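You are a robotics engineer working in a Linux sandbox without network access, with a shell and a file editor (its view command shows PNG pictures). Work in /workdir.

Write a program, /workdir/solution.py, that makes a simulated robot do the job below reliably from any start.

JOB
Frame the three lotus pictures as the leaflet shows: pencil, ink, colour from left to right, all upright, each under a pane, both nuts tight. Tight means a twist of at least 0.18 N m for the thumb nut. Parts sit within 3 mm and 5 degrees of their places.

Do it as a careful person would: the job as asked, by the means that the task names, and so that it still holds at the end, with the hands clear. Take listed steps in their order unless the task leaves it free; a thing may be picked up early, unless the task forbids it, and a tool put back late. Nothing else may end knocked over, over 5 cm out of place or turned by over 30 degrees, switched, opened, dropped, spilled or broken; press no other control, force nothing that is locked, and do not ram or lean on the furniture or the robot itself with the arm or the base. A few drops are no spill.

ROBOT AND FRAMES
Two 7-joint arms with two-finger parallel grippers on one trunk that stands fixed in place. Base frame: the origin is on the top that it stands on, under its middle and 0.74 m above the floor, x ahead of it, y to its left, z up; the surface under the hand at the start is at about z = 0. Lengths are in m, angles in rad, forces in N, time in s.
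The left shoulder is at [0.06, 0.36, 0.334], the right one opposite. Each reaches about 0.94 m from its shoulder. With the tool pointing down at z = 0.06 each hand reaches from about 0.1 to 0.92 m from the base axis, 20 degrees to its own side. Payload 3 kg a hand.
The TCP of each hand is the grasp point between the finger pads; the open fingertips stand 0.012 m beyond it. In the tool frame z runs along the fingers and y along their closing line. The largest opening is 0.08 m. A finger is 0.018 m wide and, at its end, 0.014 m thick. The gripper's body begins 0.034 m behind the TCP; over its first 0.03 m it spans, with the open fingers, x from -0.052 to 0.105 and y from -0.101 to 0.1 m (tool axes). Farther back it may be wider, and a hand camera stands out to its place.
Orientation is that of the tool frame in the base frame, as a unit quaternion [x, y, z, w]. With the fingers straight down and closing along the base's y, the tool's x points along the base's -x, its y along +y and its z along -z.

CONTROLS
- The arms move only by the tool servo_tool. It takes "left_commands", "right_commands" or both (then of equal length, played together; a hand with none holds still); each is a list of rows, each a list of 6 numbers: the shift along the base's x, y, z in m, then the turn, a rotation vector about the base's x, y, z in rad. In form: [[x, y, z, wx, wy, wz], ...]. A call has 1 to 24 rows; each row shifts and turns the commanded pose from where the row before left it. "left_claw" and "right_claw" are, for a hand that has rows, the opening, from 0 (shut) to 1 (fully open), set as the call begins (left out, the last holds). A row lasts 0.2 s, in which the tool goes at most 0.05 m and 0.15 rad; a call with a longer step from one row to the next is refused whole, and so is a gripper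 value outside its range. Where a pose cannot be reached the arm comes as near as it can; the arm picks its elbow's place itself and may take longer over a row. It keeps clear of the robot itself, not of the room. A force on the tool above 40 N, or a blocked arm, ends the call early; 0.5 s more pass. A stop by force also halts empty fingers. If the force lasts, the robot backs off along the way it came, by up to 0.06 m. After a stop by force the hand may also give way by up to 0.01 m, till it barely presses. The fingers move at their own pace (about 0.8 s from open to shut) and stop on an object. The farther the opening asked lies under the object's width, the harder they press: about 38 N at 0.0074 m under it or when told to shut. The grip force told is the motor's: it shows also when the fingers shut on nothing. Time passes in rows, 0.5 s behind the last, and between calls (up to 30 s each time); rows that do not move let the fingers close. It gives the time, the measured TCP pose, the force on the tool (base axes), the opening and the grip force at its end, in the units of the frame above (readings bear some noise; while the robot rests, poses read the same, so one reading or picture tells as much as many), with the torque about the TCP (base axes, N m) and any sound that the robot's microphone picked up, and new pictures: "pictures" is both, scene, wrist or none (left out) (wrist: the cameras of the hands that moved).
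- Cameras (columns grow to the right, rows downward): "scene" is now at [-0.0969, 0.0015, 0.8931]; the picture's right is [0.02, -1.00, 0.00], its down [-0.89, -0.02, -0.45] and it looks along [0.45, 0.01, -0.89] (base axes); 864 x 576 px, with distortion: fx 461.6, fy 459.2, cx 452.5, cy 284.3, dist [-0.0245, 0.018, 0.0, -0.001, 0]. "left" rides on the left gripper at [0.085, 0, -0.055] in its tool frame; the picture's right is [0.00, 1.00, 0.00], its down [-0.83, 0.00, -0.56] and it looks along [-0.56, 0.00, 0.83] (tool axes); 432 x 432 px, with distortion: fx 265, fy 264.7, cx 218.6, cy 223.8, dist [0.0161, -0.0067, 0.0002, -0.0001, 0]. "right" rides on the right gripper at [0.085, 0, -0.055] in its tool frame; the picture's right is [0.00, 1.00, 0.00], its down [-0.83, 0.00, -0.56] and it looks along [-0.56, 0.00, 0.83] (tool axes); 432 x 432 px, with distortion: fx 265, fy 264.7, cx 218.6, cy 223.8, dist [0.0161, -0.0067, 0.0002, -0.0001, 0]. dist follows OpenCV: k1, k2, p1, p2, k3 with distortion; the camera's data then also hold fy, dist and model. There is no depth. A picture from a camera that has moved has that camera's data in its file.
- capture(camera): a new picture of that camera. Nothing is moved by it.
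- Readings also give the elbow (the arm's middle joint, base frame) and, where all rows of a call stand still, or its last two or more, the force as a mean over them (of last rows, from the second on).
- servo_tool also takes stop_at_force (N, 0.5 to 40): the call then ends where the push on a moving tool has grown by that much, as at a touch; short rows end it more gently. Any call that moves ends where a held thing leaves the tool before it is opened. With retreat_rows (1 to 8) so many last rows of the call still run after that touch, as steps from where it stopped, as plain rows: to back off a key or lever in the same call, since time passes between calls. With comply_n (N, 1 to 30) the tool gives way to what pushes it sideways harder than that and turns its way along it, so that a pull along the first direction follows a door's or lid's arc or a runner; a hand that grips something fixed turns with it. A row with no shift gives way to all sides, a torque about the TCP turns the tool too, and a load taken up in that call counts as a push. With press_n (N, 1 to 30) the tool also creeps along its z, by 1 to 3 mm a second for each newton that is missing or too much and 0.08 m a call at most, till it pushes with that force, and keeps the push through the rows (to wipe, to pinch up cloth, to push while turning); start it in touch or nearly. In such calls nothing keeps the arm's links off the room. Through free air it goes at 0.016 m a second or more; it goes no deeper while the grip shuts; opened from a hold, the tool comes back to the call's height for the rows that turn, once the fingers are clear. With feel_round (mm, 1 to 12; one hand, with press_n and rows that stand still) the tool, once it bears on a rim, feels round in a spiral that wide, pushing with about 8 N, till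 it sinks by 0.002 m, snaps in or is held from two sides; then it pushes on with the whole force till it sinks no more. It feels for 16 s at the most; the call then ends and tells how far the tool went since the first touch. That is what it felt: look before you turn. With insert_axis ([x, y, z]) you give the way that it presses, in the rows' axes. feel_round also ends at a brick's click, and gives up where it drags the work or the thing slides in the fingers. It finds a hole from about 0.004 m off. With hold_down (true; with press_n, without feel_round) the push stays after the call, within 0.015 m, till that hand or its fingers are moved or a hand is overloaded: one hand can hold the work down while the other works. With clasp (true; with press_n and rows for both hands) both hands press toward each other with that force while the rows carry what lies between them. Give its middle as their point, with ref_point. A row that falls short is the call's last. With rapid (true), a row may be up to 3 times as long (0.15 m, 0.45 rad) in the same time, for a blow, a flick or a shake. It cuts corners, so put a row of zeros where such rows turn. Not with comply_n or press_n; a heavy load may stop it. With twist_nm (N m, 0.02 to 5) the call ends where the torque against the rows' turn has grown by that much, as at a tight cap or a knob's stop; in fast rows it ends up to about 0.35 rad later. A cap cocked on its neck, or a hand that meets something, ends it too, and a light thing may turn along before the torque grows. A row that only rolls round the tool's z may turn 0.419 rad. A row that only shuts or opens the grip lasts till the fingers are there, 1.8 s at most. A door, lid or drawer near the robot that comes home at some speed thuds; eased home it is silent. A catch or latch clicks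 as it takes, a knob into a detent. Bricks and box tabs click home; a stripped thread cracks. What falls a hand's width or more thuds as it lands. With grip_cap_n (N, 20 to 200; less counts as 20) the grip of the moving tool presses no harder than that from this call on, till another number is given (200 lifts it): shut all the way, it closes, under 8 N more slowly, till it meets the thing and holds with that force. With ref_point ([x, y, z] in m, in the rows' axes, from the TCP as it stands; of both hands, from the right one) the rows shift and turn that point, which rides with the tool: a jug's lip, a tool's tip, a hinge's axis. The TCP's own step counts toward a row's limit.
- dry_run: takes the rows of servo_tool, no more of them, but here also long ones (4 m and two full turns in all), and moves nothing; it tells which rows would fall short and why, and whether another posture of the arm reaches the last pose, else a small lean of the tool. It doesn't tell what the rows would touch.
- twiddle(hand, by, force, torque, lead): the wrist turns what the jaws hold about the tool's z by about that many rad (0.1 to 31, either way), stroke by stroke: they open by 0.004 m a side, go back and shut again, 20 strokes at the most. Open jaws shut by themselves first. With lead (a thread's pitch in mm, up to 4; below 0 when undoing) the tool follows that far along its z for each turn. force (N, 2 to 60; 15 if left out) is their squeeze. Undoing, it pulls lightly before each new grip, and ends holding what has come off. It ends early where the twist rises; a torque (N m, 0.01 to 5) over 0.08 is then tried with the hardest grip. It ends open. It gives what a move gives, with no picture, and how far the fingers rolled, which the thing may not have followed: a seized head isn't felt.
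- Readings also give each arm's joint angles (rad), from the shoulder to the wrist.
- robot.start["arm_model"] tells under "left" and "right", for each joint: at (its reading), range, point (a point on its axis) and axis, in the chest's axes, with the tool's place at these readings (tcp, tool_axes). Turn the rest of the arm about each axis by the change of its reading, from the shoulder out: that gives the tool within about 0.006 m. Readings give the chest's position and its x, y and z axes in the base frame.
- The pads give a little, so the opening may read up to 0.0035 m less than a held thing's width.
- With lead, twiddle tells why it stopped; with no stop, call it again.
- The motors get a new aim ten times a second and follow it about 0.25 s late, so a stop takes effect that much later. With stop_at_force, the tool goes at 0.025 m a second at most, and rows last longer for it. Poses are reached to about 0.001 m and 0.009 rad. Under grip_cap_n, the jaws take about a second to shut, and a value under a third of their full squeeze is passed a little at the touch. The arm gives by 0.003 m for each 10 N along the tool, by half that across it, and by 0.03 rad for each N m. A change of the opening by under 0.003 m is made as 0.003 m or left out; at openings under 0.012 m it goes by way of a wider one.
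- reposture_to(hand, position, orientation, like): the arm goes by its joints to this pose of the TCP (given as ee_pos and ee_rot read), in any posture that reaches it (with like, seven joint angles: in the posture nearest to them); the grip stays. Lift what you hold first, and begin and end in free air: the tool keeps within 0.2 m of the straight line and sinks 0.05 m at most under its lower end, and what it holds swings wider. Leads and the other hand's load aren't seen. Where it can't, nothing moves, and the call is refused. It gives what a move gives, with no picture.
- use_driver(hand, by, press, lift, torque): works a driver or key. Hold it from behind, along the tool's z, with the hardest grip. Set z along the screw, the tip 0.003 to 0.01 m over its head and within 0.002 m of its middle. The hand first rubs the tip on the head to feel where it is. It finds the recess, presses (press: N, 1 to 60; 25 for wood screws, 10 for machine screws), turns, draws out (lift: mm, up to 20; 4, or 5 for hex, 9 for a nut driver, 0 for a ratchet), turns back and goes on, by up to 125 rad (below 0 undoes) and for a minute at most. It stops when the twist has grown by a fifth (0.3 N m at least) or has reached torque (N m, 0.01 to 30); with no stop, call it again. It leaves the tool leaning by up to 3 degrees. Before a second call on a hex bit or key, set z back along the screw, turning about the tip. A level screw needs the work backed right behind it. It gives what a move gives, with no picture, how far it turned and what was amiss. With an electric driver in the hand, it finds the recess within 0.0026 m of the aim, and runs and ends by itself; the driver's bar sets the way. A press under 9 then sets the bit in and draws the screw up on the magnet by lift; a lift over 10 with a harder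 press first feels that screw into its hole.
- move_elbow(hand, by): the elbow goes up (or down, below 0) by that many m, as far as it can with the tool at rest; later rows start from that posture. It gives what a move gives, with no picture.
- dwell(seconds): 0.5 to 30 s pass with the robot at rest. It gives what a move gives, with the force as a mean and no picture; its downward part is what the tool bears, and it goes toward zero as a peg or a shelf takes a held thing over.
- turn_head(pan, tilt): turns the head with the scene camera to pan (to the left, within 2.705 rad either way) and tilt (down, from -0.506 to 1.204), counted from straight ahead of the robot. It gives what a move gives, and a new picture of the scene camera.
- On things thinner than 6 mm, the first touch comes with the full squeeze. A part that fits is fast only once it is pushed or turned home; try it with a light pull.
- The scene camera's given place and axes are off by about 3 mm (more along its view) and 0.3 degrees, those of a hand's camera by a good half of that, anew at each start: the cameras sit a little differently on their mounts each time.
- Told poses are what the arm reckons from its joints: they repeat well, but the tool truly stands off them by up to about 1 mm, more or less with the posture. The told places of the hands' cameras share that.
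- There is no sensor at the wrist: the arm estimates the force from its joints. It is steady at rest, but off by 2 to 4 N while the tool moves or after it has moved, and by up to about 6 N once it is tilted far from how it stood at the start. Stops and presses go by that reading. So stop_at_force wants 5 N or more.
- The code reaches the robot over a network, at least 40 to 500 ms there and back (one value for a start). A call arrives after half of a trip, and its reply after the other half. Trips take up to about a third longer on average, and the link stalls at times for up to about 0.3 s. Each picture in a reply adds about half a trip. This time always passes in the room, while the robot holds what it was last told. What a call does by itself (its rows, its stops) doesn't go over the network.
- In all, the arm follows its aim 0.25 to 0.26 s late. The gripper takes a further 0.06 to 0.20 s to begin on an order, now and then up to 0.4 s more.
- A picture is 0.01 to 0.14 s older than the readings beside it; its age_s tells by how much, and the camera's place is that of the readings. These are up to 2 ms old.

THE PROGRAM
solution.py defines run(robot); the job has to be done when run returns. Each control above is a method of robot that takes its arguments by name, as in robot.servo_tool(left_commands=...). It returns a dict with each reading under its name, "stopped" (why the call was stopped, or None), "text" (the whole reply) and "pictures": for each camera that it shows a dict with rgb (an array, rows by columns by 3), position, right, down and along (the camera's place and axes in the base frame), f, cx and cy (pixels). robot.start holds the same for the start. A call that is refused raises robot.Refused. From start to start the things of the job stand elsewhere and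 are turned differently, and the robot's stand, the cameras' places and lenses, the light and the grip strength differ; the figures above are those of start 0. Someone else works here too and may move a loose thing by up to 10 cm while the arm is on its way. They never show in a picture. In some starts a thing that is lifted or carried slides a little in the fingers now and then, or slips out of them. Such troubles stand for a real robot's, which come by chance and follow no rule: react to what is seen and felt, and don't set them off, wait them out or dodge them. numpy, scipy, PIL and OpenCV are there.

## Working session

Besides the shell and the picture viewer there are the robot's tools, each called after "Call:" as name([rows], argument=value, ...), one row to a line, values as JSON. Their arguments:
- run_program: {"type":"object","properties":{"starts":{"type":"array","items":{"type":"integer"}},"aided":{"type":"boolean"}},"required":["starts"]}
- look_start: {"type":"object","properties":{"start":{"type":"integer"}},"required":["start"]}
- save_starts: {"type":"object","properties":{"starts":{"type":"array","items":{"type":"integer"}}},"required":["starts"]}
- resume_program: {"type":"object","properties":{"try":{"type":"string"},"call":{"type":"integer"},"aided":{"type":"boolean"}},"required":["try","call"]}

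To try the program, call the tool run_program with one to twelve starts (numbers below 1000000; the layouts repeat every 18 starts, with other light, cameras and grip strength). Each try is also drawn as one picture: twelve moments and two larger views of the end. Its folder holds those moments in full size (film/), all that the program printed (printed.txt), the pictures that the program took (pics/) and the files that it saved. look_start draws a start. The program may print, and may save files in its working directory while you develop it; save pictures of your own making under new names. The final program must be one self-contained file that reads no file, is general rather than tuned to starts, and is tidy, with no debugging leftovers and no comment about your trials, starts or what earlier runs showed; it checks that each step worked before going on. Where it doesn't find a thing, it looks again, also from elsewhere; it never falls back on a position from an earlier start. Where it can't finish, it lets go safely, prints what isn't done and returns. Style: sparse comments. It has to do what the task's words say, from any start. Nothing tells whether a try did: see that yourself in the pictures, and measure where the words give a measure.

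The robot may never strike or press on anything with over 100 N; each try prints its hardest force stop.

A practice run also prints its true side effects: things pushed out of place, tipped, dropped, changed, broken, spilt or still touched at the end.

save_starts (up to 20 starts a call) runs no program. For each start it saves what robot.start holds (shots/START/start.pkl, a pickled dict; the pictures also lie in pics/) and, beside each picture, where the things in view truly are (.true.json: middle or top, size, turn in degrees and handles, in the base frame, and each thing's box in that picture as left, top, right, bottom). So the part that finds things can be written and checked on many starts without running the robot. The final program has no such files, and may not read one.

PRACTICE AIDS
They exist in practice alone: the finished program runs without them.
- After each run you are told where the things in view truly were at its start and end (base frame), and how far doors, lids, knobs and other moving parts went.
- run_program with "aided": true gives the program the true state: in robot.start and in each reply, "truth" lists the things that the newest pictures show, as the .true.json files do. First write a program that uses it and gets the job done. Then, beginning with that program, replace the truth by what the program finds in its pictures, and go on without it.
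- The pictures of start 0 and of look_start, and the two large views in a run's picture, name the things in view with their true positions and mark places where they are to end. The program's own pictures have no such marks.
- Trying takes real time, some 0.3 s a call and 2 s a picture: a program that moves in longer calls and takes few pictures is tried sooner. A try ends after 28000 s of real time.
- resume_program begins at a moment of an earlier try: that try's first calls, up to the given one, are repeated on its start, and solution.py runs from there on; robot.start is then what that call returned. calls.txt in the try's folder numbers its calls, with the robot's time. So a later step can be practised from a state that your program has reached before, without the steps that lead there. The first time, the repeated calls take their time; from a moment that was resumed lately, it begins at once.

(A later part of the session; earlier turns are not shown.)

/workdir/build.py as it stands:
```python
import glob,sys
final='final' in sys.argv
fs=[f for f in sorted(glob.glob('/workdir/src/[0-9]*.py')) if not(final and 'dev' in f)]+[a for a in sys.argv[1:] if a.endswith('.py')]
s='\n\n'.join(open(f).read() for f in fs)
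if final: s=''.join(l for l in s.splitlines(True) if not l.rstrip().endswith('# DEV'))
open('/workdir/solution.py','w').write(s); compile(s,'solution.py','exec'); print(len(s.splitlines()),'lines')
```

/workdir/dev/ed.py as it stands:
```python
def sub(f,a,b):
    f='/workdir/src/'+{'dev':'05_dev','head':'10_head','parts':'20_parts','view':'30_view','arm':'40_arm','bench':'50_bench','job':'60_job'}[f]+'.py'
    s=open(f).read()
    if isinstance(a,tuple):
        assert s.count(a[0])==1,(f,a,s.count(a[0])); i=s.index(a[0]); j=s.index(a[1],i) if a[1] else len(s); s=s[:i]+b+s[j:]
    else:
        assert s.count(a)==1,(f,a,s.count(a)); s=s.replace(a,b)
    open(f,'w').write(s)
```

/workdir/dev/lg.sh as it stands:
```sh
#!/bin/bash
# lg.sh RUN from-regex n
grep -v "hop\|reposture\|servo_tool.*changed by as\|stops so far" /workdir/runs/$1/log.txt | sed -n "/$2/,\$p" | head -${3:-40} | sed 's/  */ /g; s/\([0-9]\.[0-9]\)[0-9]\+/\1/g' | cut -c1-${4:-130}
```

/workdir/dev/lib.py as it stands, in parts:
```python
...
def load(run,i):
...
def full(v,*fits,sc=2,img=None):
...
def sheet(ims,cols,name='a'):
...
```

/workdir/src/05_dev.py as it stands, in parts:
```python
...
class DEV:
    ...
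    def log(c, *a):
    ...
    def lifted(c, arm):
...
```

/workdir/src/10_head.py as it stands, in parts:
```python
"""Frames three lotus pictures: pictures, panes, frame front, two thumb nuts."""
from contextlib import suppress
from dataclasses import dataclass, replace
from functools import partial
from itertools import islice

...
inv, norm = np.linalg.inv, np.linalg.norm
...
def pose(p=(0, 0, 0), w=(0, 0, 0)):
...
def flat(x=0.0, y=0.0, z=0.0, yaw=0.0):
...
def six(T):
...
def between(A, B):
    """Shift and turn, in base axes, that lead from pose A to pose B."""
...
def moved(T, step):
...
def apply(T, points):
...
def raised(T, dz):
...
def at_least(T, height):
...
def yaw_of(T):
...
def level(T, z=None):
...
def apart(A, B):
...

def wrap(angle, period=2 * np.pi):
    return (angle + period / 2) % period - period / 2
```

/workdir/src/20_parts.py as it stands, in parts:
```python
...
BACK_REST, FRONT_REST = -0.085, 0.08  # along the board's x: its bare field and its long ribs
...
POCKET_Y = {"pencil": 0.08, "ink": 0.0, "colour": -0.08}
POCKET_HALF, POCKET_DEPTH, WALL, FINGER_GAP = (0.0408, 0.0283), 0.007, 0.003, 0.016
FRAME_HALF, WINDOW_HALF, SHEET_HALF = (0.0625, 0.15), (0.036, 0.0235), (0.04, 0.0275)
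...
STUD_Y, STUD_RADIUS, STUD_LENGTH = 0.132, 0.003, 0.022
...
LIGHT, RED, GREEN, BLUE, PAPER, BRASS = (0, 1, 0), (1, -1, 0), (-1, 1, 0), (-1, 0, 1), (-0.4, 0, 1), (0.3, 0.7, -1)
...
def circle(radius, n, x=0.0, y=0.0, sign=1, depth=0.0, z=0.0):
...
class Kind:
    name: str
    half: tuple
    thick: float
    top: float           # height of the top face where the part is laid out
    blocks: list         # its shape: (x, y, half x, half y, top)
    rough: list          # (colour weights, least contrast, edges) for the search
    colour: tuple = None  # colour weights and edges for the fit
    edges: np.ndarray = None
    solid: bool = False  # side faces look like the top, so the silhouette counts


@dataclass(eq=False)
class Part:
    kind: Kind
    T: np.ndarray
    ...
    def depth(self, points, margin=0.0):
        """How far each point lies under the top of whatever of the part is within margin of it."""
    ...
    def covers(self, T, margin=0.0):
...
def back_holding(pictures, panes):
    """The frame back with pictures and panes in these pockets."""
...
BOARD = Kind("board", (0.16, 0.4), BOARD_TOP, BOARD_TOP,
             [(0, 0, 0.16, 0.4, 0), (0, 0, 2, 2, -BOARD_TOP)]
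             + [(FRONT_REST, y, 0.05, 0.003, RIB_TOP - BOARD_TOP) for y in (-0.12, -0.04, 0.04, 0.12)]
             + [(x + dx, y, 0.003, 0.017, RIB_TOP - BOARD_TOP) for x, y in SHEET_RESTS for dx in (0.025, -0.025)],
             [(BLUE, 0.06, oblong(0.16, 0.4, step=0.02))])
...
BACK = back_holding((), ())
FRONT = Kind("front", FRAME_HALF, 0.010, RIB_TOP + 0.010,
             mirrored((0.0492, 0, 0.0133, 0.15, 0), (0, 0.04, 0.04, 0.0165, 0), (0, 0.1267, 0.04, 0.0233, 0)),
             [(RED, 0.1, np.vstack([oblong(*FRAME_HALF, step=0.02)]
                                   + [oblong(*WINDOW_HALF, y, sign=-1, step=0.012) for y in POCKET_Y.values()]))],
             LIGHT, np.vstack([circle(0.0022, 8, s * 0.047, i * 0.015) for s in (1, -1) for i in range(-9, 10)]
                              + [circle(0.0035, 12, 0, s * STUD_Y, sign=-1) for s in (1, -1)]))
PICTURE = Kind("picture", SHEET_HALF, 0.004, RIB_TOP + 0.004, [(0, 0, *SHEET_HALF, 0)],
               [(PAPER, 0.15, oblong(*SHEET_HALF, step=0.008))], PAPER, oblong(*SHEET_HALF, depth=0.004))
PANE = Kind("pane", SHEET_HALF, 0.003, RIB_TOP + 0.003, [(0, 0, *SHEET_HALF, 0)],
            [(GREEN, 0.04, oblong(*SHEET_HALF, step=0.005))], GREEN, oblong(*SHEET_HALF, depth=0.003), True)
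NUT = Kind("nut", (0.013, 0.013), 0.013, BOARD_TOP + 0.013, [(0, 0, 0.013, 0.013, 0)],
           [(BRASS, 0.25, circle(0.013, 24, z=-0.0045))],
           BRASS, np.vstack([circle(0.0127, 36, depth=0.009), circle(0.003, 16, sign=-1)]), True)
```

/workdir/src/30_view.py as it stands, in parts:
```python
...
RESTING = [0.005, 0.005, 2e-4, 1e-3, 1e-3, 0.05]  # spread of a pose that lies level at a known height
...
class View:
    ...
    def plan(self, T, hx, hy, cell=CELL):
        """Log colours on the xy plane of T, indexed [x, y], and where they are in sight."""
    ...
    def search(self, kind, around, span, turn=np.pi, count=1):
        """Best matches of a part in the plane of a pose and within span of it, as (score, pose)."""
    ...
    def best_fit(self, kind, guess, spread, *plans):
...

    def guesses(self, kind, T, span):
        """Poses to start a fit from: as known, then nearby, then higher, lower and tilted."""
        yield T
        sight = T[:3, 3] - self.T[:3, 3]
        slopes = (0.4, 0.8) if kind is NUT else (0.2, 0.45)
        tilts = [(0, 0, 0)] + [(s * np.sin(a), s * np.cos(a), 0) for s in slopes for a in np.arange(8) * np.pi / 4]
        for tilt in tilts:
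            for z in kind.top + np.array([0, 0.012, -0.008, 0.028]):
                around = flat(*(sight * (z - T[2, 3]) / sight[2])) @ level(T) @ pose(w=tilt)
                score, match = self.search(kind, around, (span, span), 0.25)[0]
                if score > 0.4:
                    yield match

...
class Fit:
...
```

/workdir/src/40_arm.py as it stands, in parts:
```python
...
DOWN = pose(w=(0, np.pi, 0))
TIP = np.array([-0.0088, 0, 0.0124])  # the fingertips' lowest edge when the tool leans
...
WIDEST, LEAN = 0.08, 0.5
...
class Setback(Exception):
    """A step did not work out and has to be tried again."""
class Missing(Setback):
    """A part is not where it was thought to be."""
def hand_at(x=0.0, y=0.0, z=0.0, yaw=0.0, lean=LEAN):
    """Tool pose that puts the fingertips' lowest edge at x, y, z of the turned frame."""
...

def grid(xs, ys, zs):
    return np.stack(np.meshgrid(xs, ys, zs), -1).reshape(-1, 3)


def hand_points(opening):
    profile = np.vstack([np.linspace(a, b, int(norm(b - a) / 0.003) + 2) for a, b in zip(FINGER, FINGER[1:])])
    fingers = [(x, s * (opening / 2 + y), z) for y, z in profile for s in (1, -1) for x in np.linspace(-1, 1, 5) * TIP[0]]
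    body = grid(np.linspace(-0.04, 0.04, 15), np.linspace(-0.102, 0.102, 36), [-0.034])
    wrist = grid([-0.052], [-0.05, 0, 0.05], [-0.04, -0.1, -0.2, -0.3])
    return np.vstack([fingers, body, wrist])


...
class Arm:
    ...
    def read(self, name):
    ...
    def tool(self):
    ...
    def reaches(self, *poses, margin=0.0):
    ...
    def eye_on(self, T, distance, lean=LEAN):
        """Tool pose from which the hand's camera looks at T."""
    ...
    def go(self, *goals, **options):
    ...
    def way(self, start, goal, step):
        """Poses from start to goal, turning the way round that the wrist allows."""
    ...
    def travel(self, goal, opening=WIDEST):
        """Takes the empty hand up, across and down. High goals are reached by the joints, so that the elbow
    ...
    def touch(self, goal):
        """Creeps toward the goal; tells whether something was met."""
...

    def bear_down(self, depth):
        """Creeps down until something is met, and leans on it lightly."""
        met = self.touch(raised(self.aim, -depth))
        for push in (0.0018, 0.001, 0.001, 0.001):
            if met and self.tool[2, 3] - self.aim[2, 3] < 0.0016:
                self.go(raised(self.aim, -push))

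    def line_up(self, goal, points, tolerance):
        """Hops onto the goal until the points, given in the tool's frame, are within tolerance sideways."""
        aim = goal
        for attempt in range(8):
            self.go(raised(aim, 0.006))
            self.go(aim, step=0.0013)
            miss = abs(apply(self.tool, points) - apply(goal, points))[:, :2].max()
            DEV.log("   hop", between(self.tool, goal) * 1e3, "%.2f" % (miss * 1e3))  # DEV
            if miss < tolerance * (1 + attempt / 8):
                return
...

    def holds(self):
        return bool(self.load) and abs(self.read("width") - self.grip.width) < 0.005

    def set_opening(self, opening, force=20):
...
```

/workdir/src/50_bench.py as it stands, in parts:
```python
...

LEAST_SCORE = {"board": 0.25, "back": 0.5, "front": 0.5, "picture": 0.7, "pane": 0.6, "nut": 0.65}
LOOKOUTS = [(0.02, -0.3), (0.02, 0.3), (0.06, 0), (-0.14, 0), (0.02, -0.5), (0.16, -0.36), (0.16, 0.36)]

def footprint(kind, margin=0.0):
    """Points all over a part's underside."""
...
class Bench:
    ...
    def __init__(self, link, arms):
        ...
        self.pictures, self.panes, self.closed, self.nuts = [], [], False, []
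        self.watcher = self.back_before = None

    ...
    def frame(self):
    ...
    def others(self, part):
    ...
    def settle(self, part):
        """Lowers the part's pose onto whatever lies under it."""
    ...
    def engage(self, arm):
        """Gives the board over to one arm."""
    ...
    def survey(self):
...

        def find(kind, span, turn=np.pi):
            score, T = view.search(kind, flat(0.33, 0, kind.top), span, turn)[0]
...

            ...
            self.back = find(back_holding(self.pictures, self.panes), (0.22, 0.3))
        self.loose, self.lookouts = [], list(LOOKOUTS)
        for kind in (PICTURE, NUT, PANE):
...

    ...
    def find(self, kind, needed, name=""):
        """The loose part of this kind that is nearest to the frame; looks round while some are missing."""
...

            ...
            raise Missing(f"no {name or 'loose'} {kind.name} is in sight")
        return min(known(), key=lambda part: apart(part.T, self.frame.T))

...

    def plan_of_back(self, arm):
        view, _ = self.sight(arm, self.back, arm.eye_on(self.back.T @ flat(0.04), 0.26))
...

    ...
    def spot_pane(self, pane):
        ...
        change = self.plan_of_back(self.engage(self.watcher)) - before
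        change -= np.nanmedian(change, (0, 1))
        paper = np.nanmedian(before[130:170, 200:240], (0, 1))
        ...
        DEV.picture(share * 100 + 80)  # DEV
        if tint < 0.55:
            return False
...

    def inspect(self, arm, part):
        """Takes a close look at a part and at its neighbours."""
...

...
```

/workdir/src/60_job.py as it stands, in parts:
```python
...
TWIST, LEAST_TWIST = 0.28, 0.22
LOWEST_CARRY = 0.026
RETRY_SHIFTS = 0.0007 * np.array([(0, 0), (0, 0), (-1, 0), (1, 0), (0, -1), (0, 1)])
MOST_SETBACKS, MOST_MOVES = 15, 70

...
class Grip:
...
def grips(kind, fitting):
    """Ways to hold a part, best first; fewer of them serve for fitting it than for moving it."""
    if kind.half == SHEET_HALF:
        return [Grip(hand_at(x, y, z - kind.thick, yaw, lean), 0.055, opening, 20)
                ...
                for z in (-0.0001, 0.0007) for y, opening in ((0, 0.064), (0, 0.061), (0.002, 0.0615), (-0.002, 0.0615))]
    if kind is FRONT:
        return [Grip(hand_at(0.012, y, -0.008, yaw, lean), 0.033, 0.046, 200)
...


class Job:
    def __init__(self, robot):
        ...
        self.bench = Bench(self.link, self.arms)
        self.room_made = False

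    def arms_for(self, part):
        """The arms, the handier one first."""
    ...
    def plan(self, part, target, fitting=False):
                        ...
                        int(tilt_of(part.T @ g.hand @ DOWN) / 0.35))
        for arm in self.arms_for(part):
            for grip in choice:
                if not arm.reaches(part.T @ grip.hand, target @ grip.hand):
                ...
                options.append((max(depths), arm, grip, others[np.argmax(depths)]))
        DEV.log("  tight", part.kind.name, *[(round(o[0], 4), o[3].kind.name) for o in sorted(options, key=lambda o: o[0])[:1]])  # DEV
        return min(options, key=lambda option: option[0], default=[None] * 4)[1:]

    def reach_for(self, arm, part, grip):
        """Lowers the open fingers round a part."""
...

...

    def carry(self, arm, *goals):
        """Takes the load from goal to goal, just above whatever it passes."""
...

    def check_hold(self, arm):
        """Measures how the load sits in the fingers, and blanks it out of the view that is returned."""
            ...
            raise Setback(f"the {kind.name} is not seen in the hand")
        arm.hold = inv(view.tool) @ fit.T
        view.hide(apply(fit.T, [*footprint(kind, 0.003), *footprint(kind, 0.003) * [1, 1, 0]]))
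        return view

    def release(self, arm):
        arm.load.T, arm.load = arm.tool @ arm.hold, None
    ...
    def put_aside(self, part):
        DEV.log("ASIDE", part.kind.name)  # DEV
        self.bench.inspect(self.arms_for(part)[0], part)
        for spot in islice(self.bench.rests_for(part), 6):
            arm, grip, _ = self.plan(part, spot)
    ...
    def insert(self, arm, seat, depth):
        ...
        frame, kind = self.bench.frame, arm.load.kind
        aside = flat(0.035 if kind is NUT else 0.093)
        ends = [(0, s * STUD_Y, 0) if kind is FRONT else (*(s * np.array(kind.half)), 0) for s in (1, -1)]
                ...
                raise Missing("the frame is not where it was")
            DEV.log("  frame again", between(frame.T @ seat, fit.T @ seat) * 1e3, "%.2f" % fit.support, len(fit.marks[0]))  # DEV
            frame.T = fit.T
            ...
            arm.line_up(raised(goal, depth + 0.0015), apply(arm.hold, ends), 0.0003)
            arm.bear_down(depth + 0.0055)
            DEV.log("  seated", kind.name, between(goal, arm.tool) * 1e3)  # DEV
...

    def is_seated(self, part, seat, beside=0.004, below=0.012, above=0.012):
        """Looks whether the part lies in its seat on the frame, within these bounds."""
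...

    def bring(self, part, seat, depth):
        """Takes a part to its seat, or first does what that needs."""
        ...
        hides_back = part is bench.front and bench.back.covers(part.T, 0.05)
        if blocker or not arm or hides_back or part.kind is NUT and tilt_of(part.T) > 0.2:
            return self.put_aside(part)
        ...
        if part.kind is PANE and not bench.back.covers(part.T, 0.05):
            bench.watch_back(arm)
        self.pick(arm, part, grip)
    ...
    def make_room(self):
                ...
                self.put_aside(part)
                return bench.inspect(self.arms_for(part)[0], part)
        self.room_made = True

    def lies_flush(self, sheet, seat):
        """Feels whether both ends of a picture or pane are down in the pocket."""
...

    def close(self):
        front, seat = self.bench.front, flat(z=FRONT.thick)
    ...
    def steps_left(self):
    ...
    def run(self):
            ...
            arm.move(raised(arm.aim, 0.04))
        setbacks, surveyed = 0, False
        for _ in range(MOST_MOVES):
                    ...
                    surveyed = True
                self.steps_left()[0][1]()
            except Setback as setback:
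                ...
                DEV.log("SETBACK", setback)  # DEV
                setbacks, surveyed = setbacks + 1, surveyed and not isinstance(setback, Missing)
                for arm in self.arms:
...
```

View /workdir/pics/a.png

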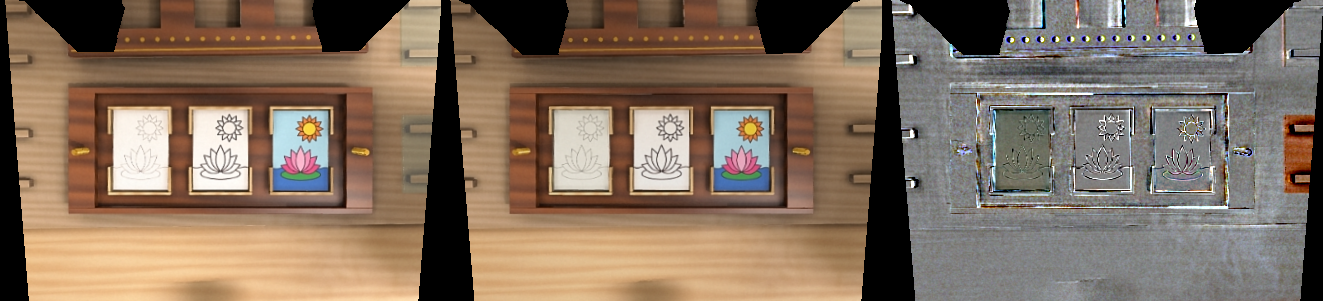

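```bash
cd /workdir && for r in 0 1; do grep -B4 -A1 "slipped" runs/019_start$r/log.txt | grep -v "stops so far" | sed 's/  */ /g; s/\([0-9]\.[0-9]\)[0-9]\+/\1/g' | cut -c1-110; done; echo; dev/lg.sh 019_start0 "pane slipped" 110 | grep "tint\|SETB\|fell\|at grip\|shut\|proud\|ASIDE\|tight\|seated\|LAID\|hold\|sight.*pane" | head -48
```

```text
[112 v22 211s] sight left picture [270.0 350.3 19.2 0. -0.1 1.4] moved [ 0.0 -0.0 0.0 0. -0.1 -1.0] 1.0
[114 v22 218s] at grip [-0.4 0.2 0.3 6.3 -2.5 -1. ] [ -2.7 11. 500. 0. ] [-0.0, 0.1, 0.0, 2.9, -0.0, 0.5, 0.0]
[115 v22 219s] shut 0.0 17.9
[117 v22 224s] servo_tool left [328.4 220.4 50.9] F [0.8, 1.0, -0.5] [-0.1 0.1 -0.0] w 0.0 stopped in row 10 (
[117 v22 224s] SETBACK the picture slipped out of the fingers
[117 v22 224s] fell [332.3 220.1 18.3 0. 192.0 -0.0]
--
[189 v32 380s] sight left picture [270.0 245.4 19.0 -0. 0.0 1.1] moved [ 0.0 0.3 -0.0 -0.0 0.0 -0.6] 1.0
[191 v32 387s] at grip [ 1.1 0.6 0.3 -1.9 1.0 -0.6] [ -2.7 11. 500. 0. ] [0.3, 0.1, 0.1, 2.8, 0.3, 0.5, 0.0]
[192 v32 389s] shut 0.0 17.9
[194 v32 393s] servo_tool left [342.1 121.2 50.5] F [0.1, 1.4, 0.2] [-0.0 0.0 -0.0] w 0.0 stopped in row 12 (l
[194 v32 393s] SETBACK the picture slipped out of the fingers
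[194 v32 393s] fell [344.0 120.5 30.5 0.1 46.8 -0.3]
--
[250 v39 491s] sight right pane [ 269.8 -184.8 17.8 -0. 0.1 4.5] moved [-0.1 -0.0 -0.1 0. 0.1 1.9] 1.0
[252 v39 498s] at grip [-0.2 -0.2 0.4 0.0 0.9 3.6] [ -2.7 12. 500. 0. ] [0.4, 0.2, 0.1, 2.7, 0.4, 0.5, 0.1]
[253 v39 500s] shut 0.0 18.0
[255 v39 504s] servo_tool right [335.3 -87.9 50.5] F [-1.5, -2.5, 0.8] [ 0.1 -0.2 -0.0] w 0.0 stopped in row 1
[255 v39 504s] SETBACK the pane slipped out of the fingers
[257 v39 506s] fell [338.4 -87.5 29.6 -0.1 49.1 5.0]
--
[378 v53 750s] sight right pane [ 270.1 -289.8 17.8 -0.0 0.0 1.9] moved [ -0.1 -0.1 0.3 -34.7 -16.7 -1.1] 1.0
[380 v53 756s] at grip [ 0.2 -0.2 0.0 1.4 2.9 -4.4] [ -2.7 12. 500. 0. ] [0.2, 0.1, -0.0, 2.9, 0.2, 0.5, 0.0]
[381 v53 758s] shut 0.0 17.6
[383 v53 763s] servo_tool right [ 343.3 -107.6 50. ] F [-1.1, -2.6, 1.1] [ 0.0 -0.2 -0.1 ] w 0.0 stopped in ro
[383 v53 763s] SETBACK the pane slipped out of the fingers
[385 v53 766s] fell [ 345.8 -107.4 29.3 0.0 41.5 0.5]
[146 v26 221s] shut 0.0 17.2
[149 v27 227s] hold [-0.3 -0.0 0.2 -3.3 -0.6 0.0] 1.0 28
[149 v27 227s] frame again [-0.0 0.9 0.0 0.1 0.0 -0.5] 0.8 37
[151 v27 231s] servo_tool left [266.1 -47.6 49.5] F [-0.1, -0.1, -1.8] [-0.1 0.3 0.3] w 0.0 stopped in row 1 (
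[151 v27 231s] SETBACK the picture slipped out of the fingers
[151 v27 231s] fell [267.8 -47.2 24.0 -0.0 0.0 -4.0]

[255 v39 504s] SETBACK the pane slipped out of the fingers
[257 v39 506s] fell [338.4 -87.5 29.6 -0.1 49.1 5.0]
[263 v40 515s] tint 0.9 [ 65. -148. 0. 0. 0. 52.3]
[267 v40 530s] at grip [ 0.3 -1.1 5.7 4.9 -3.5 2.4] [ 2.7 12. 0. 3043.9] [0.5, 0.2, 0.0, 2.7, -0.4, 0.0, -2.1]
[267 v40 530s] SETBACK something is in the way of the pane
[279 v42 554s] tint 0.9 [ 64. -148. 0. 0. 0. 52.3]
[283 v43 561s] tint 1.0 [ 66. -147. 0. 0. 0. 0.]
[287 v43 572s] at grip [-0.5 0.4 -0.7 2.3 2.4 -1.2] [ -2.7 12. 500. 0. ] [0.4, 0.3, 0.1, 2.4, 0.3, 0.8, 0.2]
[288 v43 574s] shut 0.0 18.1
[291 v44 580s] hold [-1.6 0.5 0.6 2.7 9.2 8.7] 1.0 28
[298 v44 593s] seated pane [ 0.1 0.3 0.3 -1.9 -2.3 -1.9]
[304 v45 602s] tint 0.9 [ 1. 81. 0. 0. 0. 0.]
[312 v45 623s] proud -0.5
[317 v45 632s] proud -0.5
[318 v45 634s] LAID pencil pane
[325 v46 645s] sight right pane [ 400.2 -183.6 17.9 -0. 0.0 -23.7] moved [ 0.2 -1.6 -0.1 -0. 0.0 -23.7] 1.0
[331 v48 657s] sight right pane [ 400.3 -183.7 17.7 0. 0.1 -19.4] moved [ 0.1 -0.1 -0.1 0.0 0.1 4.3 ] 0.8
[333 v48 663s] at grip [-0.6 0.5 0.4 4.3 5.3 -4.3] [ -2.7 12. 500. 0. ] [0.3, 0.3, 0.0, 2.4, 0.2, 0.7, 0.2]
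[334 v48 665s] shut 0.0 17.6
[337 v49 670s] hold [-0.3 0.5 0.5 0.2 1.7 -1.8] 1.0 19
[346 v49 687s] seated pane [ 0.5 0.3 -0.1 -3.9 1.8 1.1]
[352 v50 696s] tint 0.9 [2. 0. 0. 0. 0. 0.]
[359 v50 716s] proud -0.1
[364 v50 725s] proud -0.4
[365 v50 726s] LAID ink pane
[372 v51 737s] sight right pane [ 270.3 -289.7 17.4 34.7 16.7 3.1] moved [-1.6 0.2 -0.5 34.7 16.7 3.1] 1.0
[378 v53 750s] sight right pane [ 270.1 -289.8 17.8 -0.0 0.0 1.9] moved [ -0.1 -0.1 0.3 -34.7 -16.7 -1.1] 1.0
[380 v53 756s] at grip [ 0.2 -0.2 0.0 1.4 2.9 -4.4] [ -2.7 12. 500. 0. ] [0.2, 0.1, -0.0, 2.9, 0.2, 0.5, 0.0]
[381 v53 758s] shut 0.0 17.6
[383 v53 763s] SETBACK the pane slipped out of the fingers
[385 v53 766s] fell [ 345.8 -107.4 29.3 0.0 41.5 0.5]
[391 v54 775s] tint 0.9 [ 60. -181. 0. 0. 0. 0.]
[391 v54 775s] tight pane (np.float64(0.0), 'back')
[391 v54 775s] ASIDE pane
[395 v55 782s] tint 0.9 [ 60. -181. 0. 0. 0. 0.]
[399 v55 794s] at grip [-0.1 -0.1 -0.3 -0.1 -3.8 -0.8] [ 8.2 12.8 500. 0. ] [0.3, 0.3, 0.1, 2.5, 0.4, 0.6, 0.0]
[400 v55 796s] shut 0.0 0.1
[400 v55 796s] SETBACK the grip missed the pane
[412 v57 819s] tint 0.9 [ 59. -174. 0. 0. 0. 78.5]
[416 v58 825s] tint 0.9 [ 59. -174. 0. 0. 0. 78.5]
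[416 v58 825s] tight pane (np.float64(0.0), 'back')
[416 v58 825s] ASIDE pane
[420 v59 832s] tint 0.9 [ 59. -174. 0. 0. 0. 78.5]
[427 v59 857s] at grip [ 0.3 -0.8 9.5 -2.0 1.9 0.0] [ 20.8 10.1 -0. 3141.5] [0.7, 0.6, 0.2, 2.0, -0.3, 0.4, -1.7]
[427 v59 857s] SETBACK something is in the way of the pane
[439 v61 882s] tint 0.9 [ 59. -174. 0. 0. 0. 78.5]
[443 v62 888s] tint 0.9 [ 59. -174. 0. 0. 0. 52.3]
[443 v62 888s] tight pane (np.float64(0.0), 'back')
```

```bash
cd /workdir/dev && cat > t5.py <<'E'
from lib import *
ims=[full(load('019_start0',i),sc=2.5)[250:700,620:1080] for i in (40,43,55,59)]
ims+=[cv2.resize(cv2.imread(f'../runs/019_start0/d{i:03d}.png')[:225,211:],(460,450)) for i in (40,43,55,59)]
sheet([cv2.resize(i,None,fx=.8,fy=.8) for i in ims],4)
E
python t5.py; ./lg.sh 019_start0 "v62 888" 60 | grep "tint\|SETB\|fell\|at grip\|shut\|proud\|ASIDE\|tight\|seated\|LAID\|hold\|sight.*pane" | head -12
```

```text
[443 v62 888s] tint 0.9 [ 59. -174. 0. 0. 0. 52.3]
[443 v62 888s] tight pane (np.float64(0.0), 'back')
[443 v62 888s] ASIDE pane
[447 v63 894s] tint 0.9 [ 59. -174. 0. 0. 0. 78.5]
[454 v63 918s] at grip [ 1.1 -0.6 8.9 -7.6 -8.3 3.0] [ 20.8 10.1 -0. 3141.5] [0.7, 0.6, 0.2, 2.0, -0.3, 0.4, -1.7]
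[454 v63 918s] SETBACK something is in the way of the pane
[466 v65 943s] tint 0.9 [ 59. -175. 0. 0. 0. 52.3]
[466 v65 943s] tight pane (np.float64(0.0), 'back')
[466 v65 943s] ASIDE pane
[470 v66 950s] tint 0.9 [ 59. -175. 0. 0. 0. 52.3]
[478 v66 977s] at grip [ 0.0 0.1 -0.1 1.0 -2.6 0.1 ] [ 17.4 11.8 0. 3117.0] [0.7, 0.6, 0.2, 2.0, -0.9, 0.4, -1.2]
[479 v66 979s] shut 0.0 17.7
```

View /workdir/pics/a.png

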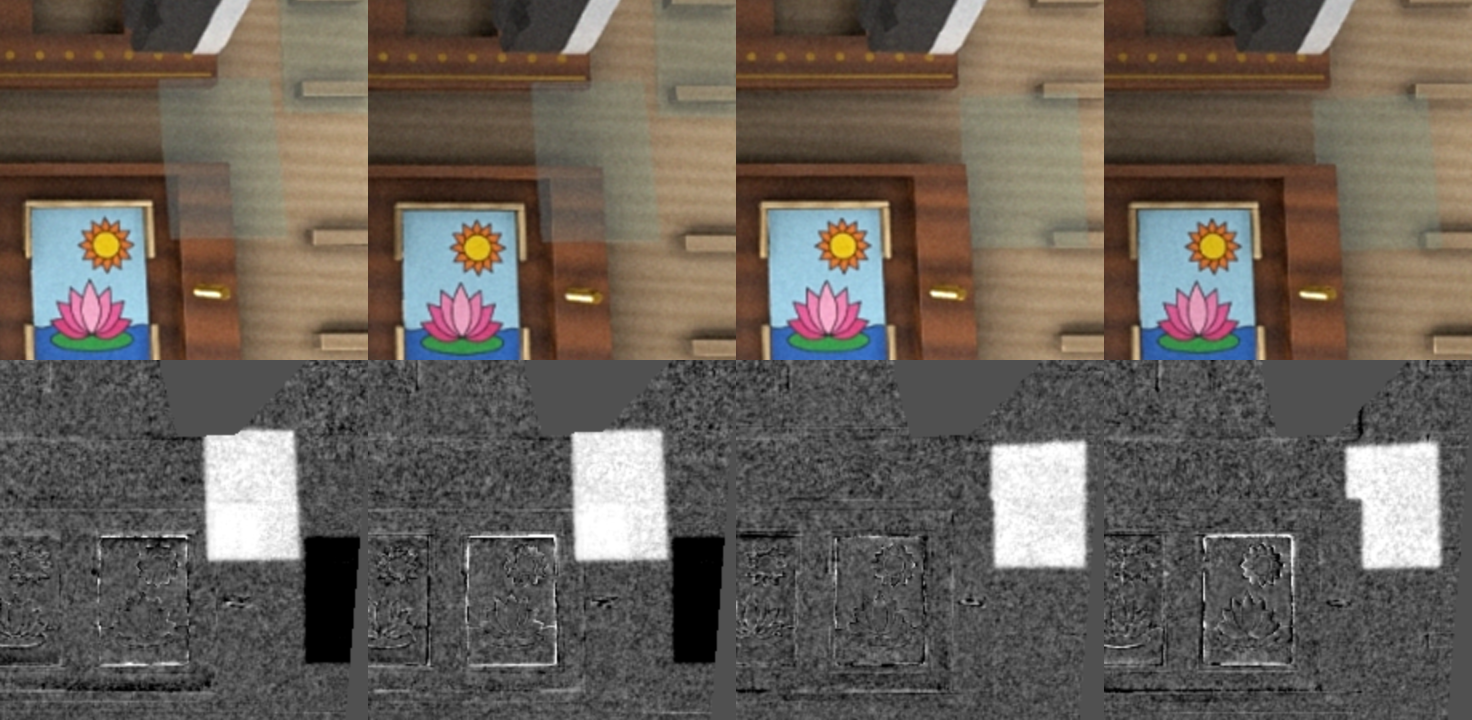

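```bash
cd /workdir/dev && cp -r ../src ../src_old3 && cat > e1.py <<'E'
from ed import sub
sub('parts',('             LIGHT, np.vstack([circle(0.0022','PICTURE = '),'''             BRASS, np.vstack([circle(0.0022, 8, s * 0.047, i * 0.015) for s in (1, -1) for i in range(-9, 10)]))
''')
sub('parts','''    solid: bool = False  # side faces look like the top, so the silhouette counts
''','''    solid: bool = False  # side faces look like the top, so the silhouette counts

    @property
    def sheet(self):
        return self.half == SHEET_HALF
''')
sub('view','''    def guesses(''','''    def refit(self, kind, T):
        """Fit of a level part that lies within a few millimetres of T."""
        best, steps = Fit(T, 0.0, ()), np.arange(-2, 3) * 0.003
        for shift in sorted(grid(steps, steps, [0]), key=norm):
            fit = self.best_fit(kind, T @ pose(shift), RESTING, (4, 2, 2), (10, 6, 4, 2, 2))
            best = fit if fit.support > best.support else best
            if best.support > 0.8:
                break
        return best

    def guesses(''')
sub('arm',('def grid(','def hand_points'),'')
sub('head','def wrap(','''def grid(xs, ys, zs):
    return np.stack(np.meshgrid(xs, ys, zs), -1).reshape(-1, 3)


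def wrap(''')
sub('arm',('    def bear_down','    def line_up'),'''    def bear_down(self, goal):
        """Creeps down toward the goal, and leans lightly on what it meets."""
        met = self.touch(goal)
        for push in (0.0018, 0.001, 0.001, 0.001):
            if met and self.tool[2, 3] - self.aim[2, 3] < 0.0016:
                self.go(raised(self.aim, -push))
        return met

''')
sub('arm','''abs(self.read("width") - self.grip.width) < 0.005''','''self.read("grip_force") > 4''')

sub('bench','"back": 0.5, "front": 0.5','"back": 0.55, "front": 0.4')
sub('bench',('        def find(kind, span','        self.loose, self.lookouts'),'''        def find(kind, span=(0.22, 0.3), turn=np.pi, clear_of=None):
            for score, T in view.search(kind, flat(0.33, 0, kind.top), span, turn, 4):
                DEV.log("  scene", kind.name, "%.2f (%d %d %d)" % (score, *T[:2, 3] * 1e3, np.degrees(yaw_of(T))))  # DEV
                if score > LEAST_SCORE[kind.name] and not (clear_of and clear_of.covers(T)):
                    return Part(kind, T)
            return None

        board = find(BOARD, (0.12, 0.2), 0.25)
        back = None if self.closed else find(back_holding(self.pictures, self.panes))
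        front = find(FRONT, clear_of=back)
        if not (board and front and (back or self.closed or self.back and self.back.covers(front.T, 0.06))):
            raise Missing("the board or the frame is not in sight")
        self.board, self.back, self.front = board, back or self.back, front
        if self.closed:
            front.T = level(front.T, self.frame_top)
''')
sub('bench','''key=lambda part: apart(part.T, self.frame.T))''','''key=lambda part: apart(part.T, self.frame.T @ flat(LANE)))''')
sub('bench','''LOOKOUTS = ''','''LANE = (FRONT_REST - BACK_REST) / 2  # from the back's middle to the gap between back and front
LOOKOUTS = ''')
sub('bench','self.watcher = self.back_before = None','self.watch = None')
sub('bench',('    def plan_of_back','        change -= '),'''    def plan_of_back(self, arm, y):
        view, _ = self.sight(arm, self.back, arm.eye_on(self.back.T @ flat(0.05, y), 0.26))
        colours, seen = view.plan(raised(self.back.T, -PANE.thick), 0.15, 0.22, 0.001)
        return np.where(seen[..., None], colours, np.nan), view.T[:3, 3]

    def watch_back(self, arm, pane):
        """Notes how the back looks before a pane comes near it."""
        y = 0.06 * np.sign(pane.T[1, 3] - self.back.T[1, 3])
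        self.watch = arm, y, self.plan_of_back(arm, y)[0]

    def spot_pane(self, pane):
        """Finds a pane on the back by the tint that it has added there."""
        if not self.watch:
            return False
        arm, y, before = self.watch
        now, eye = self.plan_of_back(self.engage(arm), y)
        change = now - before
''')
sub('bench',('        if tint < 0.55','    def inspect'),'''        if tint < 0.28:
            return False
        seen, options = self.back.T @ place, []
        sight = seen[:3, 3] - eye
        for dz in np.arange(-0.016, 0.007, 0.002):
            pane.T = flat(*(sight * dz / sight[2])) @ seen
            self.settle(pane)
            options.append((abs(pane.T[2, 3] - seen[2, 3] - dz), dz, pane.T))
        pane.T = min(options)[2]
        DEV.log("  spotted", six(inv(self.back.T) @ pane.T) * 1e3)  # DEV
        return True

''')
sub('bench','if kind.half == SHEET_HALF:','if kind.sheet:')

sub('job','MOST_SETBACKS, MOST_MOVES = 15, 70','MOST_TRIES = 20')
sub('job',('    if kind.half == SHEET_HALF:','    if kind is FRONT:'),'''    if kind.sheet:
        return [Grip(hand_at(x, y, z - kind.thick, yaw, lean), 0.055, opening, 20)
                for yaw in (0, np.pi) for x in (-0.001, 0.01, -0.012, 0.02, -0.022)[:1 if fitting else 5]
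                for lean in (LEAN, 0.6, 0.7, 0.25, 0)[:3 if fitting else 5] for z in (-0.0001, 0.0007)
                for y, opening in ((0, 0.068), (0, 0.062), (0.002, 0.0615), (-0.002, 0.0615))]
''')
sub('job','class Job:','''def unrolled(part):
    """The pose to grip a part at. A sheet with one side up is taken with a level hand, at its lower side."""
    roll = np.arcsin(part.T[2, 1]) * part.kind.sheet
    return raised(part.T, -abs(part.kind.half[1] * np.sin(roll))) @ pose(w=(-roll, 0, 0))


class Job:''')
sub('job','''        self.room_made = False
''','''        self.room_made, self.misses = False, 0
''')
sub('job',('        for arm in self.arms_for(part):\n            for grip in choice','        DEV.log("  tight"'),'''        if self.misses > 1:
            np.random.default_rng(self.misses).shuffle(choice)
        places = [unrolled(part), target]
        for margin, arm, grip in product((0.003, 0.001), self.arms_for(part), choice):
            if arm.reaches(*[T @ grip.hand for T in places]):
                hand = np.vstack([hand_points(grip.opening), hand_points(grip.width)])
                points = np.vstack([apply(T @ grip.hand, hand) for T in places[:1 if fitting else 2]])
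                depths = [other.depth(points, margin).max() for other in others]
                if max(depths) < 0:
                    return arm, grip, None
                options.append((max(depths), arm, grip, others[np.argmax(depths)]))
''')
sub('head','from itertools import islice','from itertools import islice, product')
sub('head','from functools import partial','from functools import cache, partial')
sub('arm','def hand_points','@cache\ndef hand_points')
sub('job',('    def reach_for','    def carry'),'''    def reach_for(self, arm, part, grip, beyond=0.0):
        """Lowers the open fingers round a part."""
        over = raised(unrolled(part) @ grip.hand, 0.04)
        if part.kind is PANE and self.bench.back.covers(part.T, 0.05):
            arm.travel(over)
        else:
            self.bench.sight(arm, part, over, 0.006)
        top = apply(part.T, footprint(part.kind) * [1, 1, 0])[:, 2].max()
        part.T = unrolled(part)
        goal = raised(part.T @ grip.hand, -beyond)
        arm.go(at_least(goal, top + 0.022), opening=grip.opening, grip_cap_n=grip.force, step=0.005, rest=1)
        if not arm.bear_down(goal) and arm.tool[2, 3] - goal[2, 3] > 0.0005:
            arm.touch(moved(arm.aim, between(arm.tool, goal)))
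        DEV.log("  at grip", between(goal, arm.tool)[:3] * 1e3, six(grip.hand @ DOWN)[[0, 1, 2, 4, 5]] * 1e3, grip.opening, beyond)  # DEV
        if arm.tool[2, 3] - goal[2, 3] > beyond + (0.01 if part.kind.sheet else 0.004):
            raise Missing(f"something is in the way of the {part.kind.name}")

    def pick(self, arm, part, grip):
        """Lifts a part. Every other try at a sheet goes down to whatever it lies on."""
        self.misses += 1
        self.reach_for(arm, part, grip, 0.012 * (part.kind.sheet and self.misses % 2 == 0))
        width = arm.set_opening(grip.width - 0.01, grip.force)
        DEV.log("  shut %.0f" % (width * 1e4), arm.read("grip_force"))  # DEV
        if not -0.0075 < width - grip.width < 0.003:
            raise Missing(f"the grip missed the {part.kind.name}")
        arm.load, arm.grip, arm.hold = part, grip, inv(arm.tool) @ part.T
        DEV.lifted(arm)  # DEV
        arm.go(raised(arm.aim, 0.01), step=0.005)
        self.misses = 0

''')
sub('job','''        arm.hold = inv(view.tool) @ fit.T
''','''        arm.hold = inv(view.tool) @ fit.T
        x, _, z = apply(inv(arm.hold), TIP + grid([0], [-0.035, 0.035], [0])).T
        if kind.sheet and (z.min() < -0.0055 or abs(x).max() > 0.008):
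            raise Setback(f"the {kind.name} sits badly in the hand")
''')
sub('job',('        aside = flat(0.035','            DEV.log("  frame again'),'''        aside = flat({NUT: 0.035, FRONT: 0.118}.get(kind, LANE + 0.005))
        ends = [(0, s * STUD_Y, 0) if kind is FRONT else (*(s * np.array(kind.half)), 0) for s in (1, -1)]
        y = apply(inv(frame.T), arm.load.T[:3, 3])[1]
        if kind.sheet and abs(y) > 0.1:
            self.carry(arm, level(frame.T) @ flat(LANE, np.clip(y, -0.2, 0.2)))
        for attempt, shift in enumerate(RETRY_SHIFTS):
            self.carry(arm, level(frame.T) @ seat @ aside)
            fit = self.check_hold(arm).refit(frame.kind, level(frame.T, self.bench.frame_top))
            if fit.support < 0.55:
                raise Missing("the frame is not where it was")
''')
sub('job','arm.bear_down(depth + 0.0055)','arm.bear_down(raised(arm.aim, -depth - 0.0055))')
sub('job',('    def carry','        lifts = '),'''    def carry(self, arm, goal):
        """Takes the load to the goal, just above whatever it passes."""
        load, path = arm.load, arm.way(arm.aim, goal @ inv(arm.hold), 0.018)
        points = np.vstack([apply(arm.hold, footprint(load.kind)), hand_points(arm.grip.width)])
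''')
sub('job',('    def is_seated','    def bring'),'''    def inspect(self, part):
        self.bench.inspect(self.arms_for(part)[0], part)

    def sits_in(self, part, seat, beside=0.006, below=0.012, above=0.012):
        """Whether the part lies in its seat on the frame, within these bounds."""
        corners = grid([-1, 1], [-1, 1], [0]) * [*part.kind.half, 0] * (part.kind is not NUT)
        off = apply(part.T, corners) - apply(self.bench.frame.T @ seat, corners)
        DEV.log("  off", part.kind.name, abs(off[:, :2]).max() * 1e3, off[:, 2] * 1e3) if abs(off).max() < 0.02 else 0  # DEV
        return abs(off[:, :2]).max() < beside and -below < off[:, 2].mean() and off[:, 2].max() < above

    def is_seated(self, part, seat, **bounds):
        self.inspect(part)
        return self.sits_in(part, seat, **bounds)

''')
sub('job','''        self.bench.inspect(self.arms_for(part)[0], part)
        for spot''','''        self.inspect(part)
        for spot''')
sub('job','return bench.inspect(self.arms_for(part)[0], part)','return self.inspect(part)')
sub('job','if blocker or not arm or hides_back or part','if blocker or not arm or hides_back or self.misses > 1 or part')
sub('job','bench.watch_back(arm)','bench.watch_back(arm, part)')
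sub('job',('    def lies_flush','    def close'),'''    def hand_for(self, part, *poses):
        return self.bench.engage(max(self.arms_for(part), key=lambda arm: arm.reaches(*poses)))

    def feel_ends(self, sheet, seat):
        """Feels how far a sheet stands proud of its seat, at the end that is worse."""
        ends = [level(self.bench.back.T, BACK.top) @ seat @ hand_at(x) for x in (0.03, -0.025)]
        arm, heights = self.hand_for(sheet, *ends), []
        arm.travel(raised(ends[0], 0.02), opening=0.028)
        for end in ends:
            arm.go(raised(end, 0.011), step=0.02)
            arm.bear_down(raised(end, -0.005))
            heights.append(arm.tool[2, 3] - end[2, 3])
            arm.go(raised(end, 0.014))
        DEV.log("  proud", np.array(heights) * 1e3)  # DEV
        return max(heights) if max(heights) > FLUSH else min(heights)

    def coax(self, sheet, seat):
        """Pushes in the ends and sides of a sheet that rests on the pocket's walls, so that it drops."""
        top = level(self.bench.back.T @ seat, BACK.top + 0.001)
        strokes = [(top @ hand_at(s * start - TIP[0], lean=0), top @ hand_at(s * end - TIP[0], lean=0), wide, narrow)
                   for start, end, wide, narrow in ((0.058, 0.047, 0.025, 0.025), (0.028, 0.028, 0.07, 0.052))
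                   for s in (1, -1)]
        arm = self.hand_for(sheet, *[stroke[0] for stroke in strokes])
        DEV.log("COAX", arm.side)  # DEV
        arm.travel(raised(strokes[0][0], 0.03))
        for start, end, wide, narrow in strokes:
            arm.go(raised(start, 0.03), raised(start, 0.008), opening=wide, step=0.015)
            arm.touch(start)
            arm.go(end, step=0.002)
            arm.set_opening(narrow)
            arm.set_opening(wide)
            arm.go(raised(start, 0.002), raised(start, 0.03))

    def lay(self, sheet, name, laid, seat, depth):
        """Brings a sheet to its pocket, or, once it is there, makes sure that it lies flat in it."""
        bench = self.bench
        if self.sits_in(sheet, seat):
            proud = self.feel_ends(sheet, seat)
            if proud > FLUSH:
                self.coax(sheet, seat)
                self.inspect(bench.back)
                proud = self.feel_ends(sheet, seat)
            if -0.002 < proud <= FLUSH:
                DEV.log("LAID", name, sheet.kind.name)  # DEV
                laid.append(name)
                bench.loose.remove(sheet)
                bench.back.kind, bench.watch = back_holding(bench.pictures, bench.panes), None
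                return
            self.inspect(sheet)
        self.bring(sheet, seat, depth)

    def lay_picture(self, name):
        picture = self.bench.find(PICTURE, 1, name)
        self.inspect(picture)
        if picture.name != name:
            raise Missing(f"that is not the {name} picture")
        self.lay(picture, name, self.bench.pictures, flat(0, POCKET_Y[name], -PANE.thick), POCKET_DEPTH)

    def lay_pane(self):
        bench = self.bench
        pane = bench.find(PANE, len(POCKET_Y) - len(bench.panes))
        seats = {name: flat(y=y) for name, y in POCKET_Y.items() if name not in bench.panes}
        if not any(self.sits_in(pane, seat) for seat in seats.values()):
            self.inspect(pane)
        name = min(seats, key=lambda name: min(apart(pane.T, bench.back.T @ seats[name]), 0.04))
        self.lay(pane, name, bench.panes, seats[name], PANE.thick)

''')
sub('job','LOWEST_CARRY = 0.026','LOWEST_CARRY, FLUSH = 0.026, 0.0012')
sub('job',('        setbacks, surveyed = 0','            try:'),'''        tries, surveyed = Counter(), False
        while (steps := self.steps_left()) and tries[len(steps)] < MOST_TRIES:
            tries[len(steps)] += 1
''')
sub('job','self.steps_left()[0][1]()','steps[0][1]()')
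sub('job','setbacks, surveyed = setbacks + 1, surveyed and','surveyed = surveyed and')
sub('head','from contextlib','from collections import Counter\nfrom contextlib')
E
python e1.py; cd ..; python build.py
```

```text
1288 lines
```

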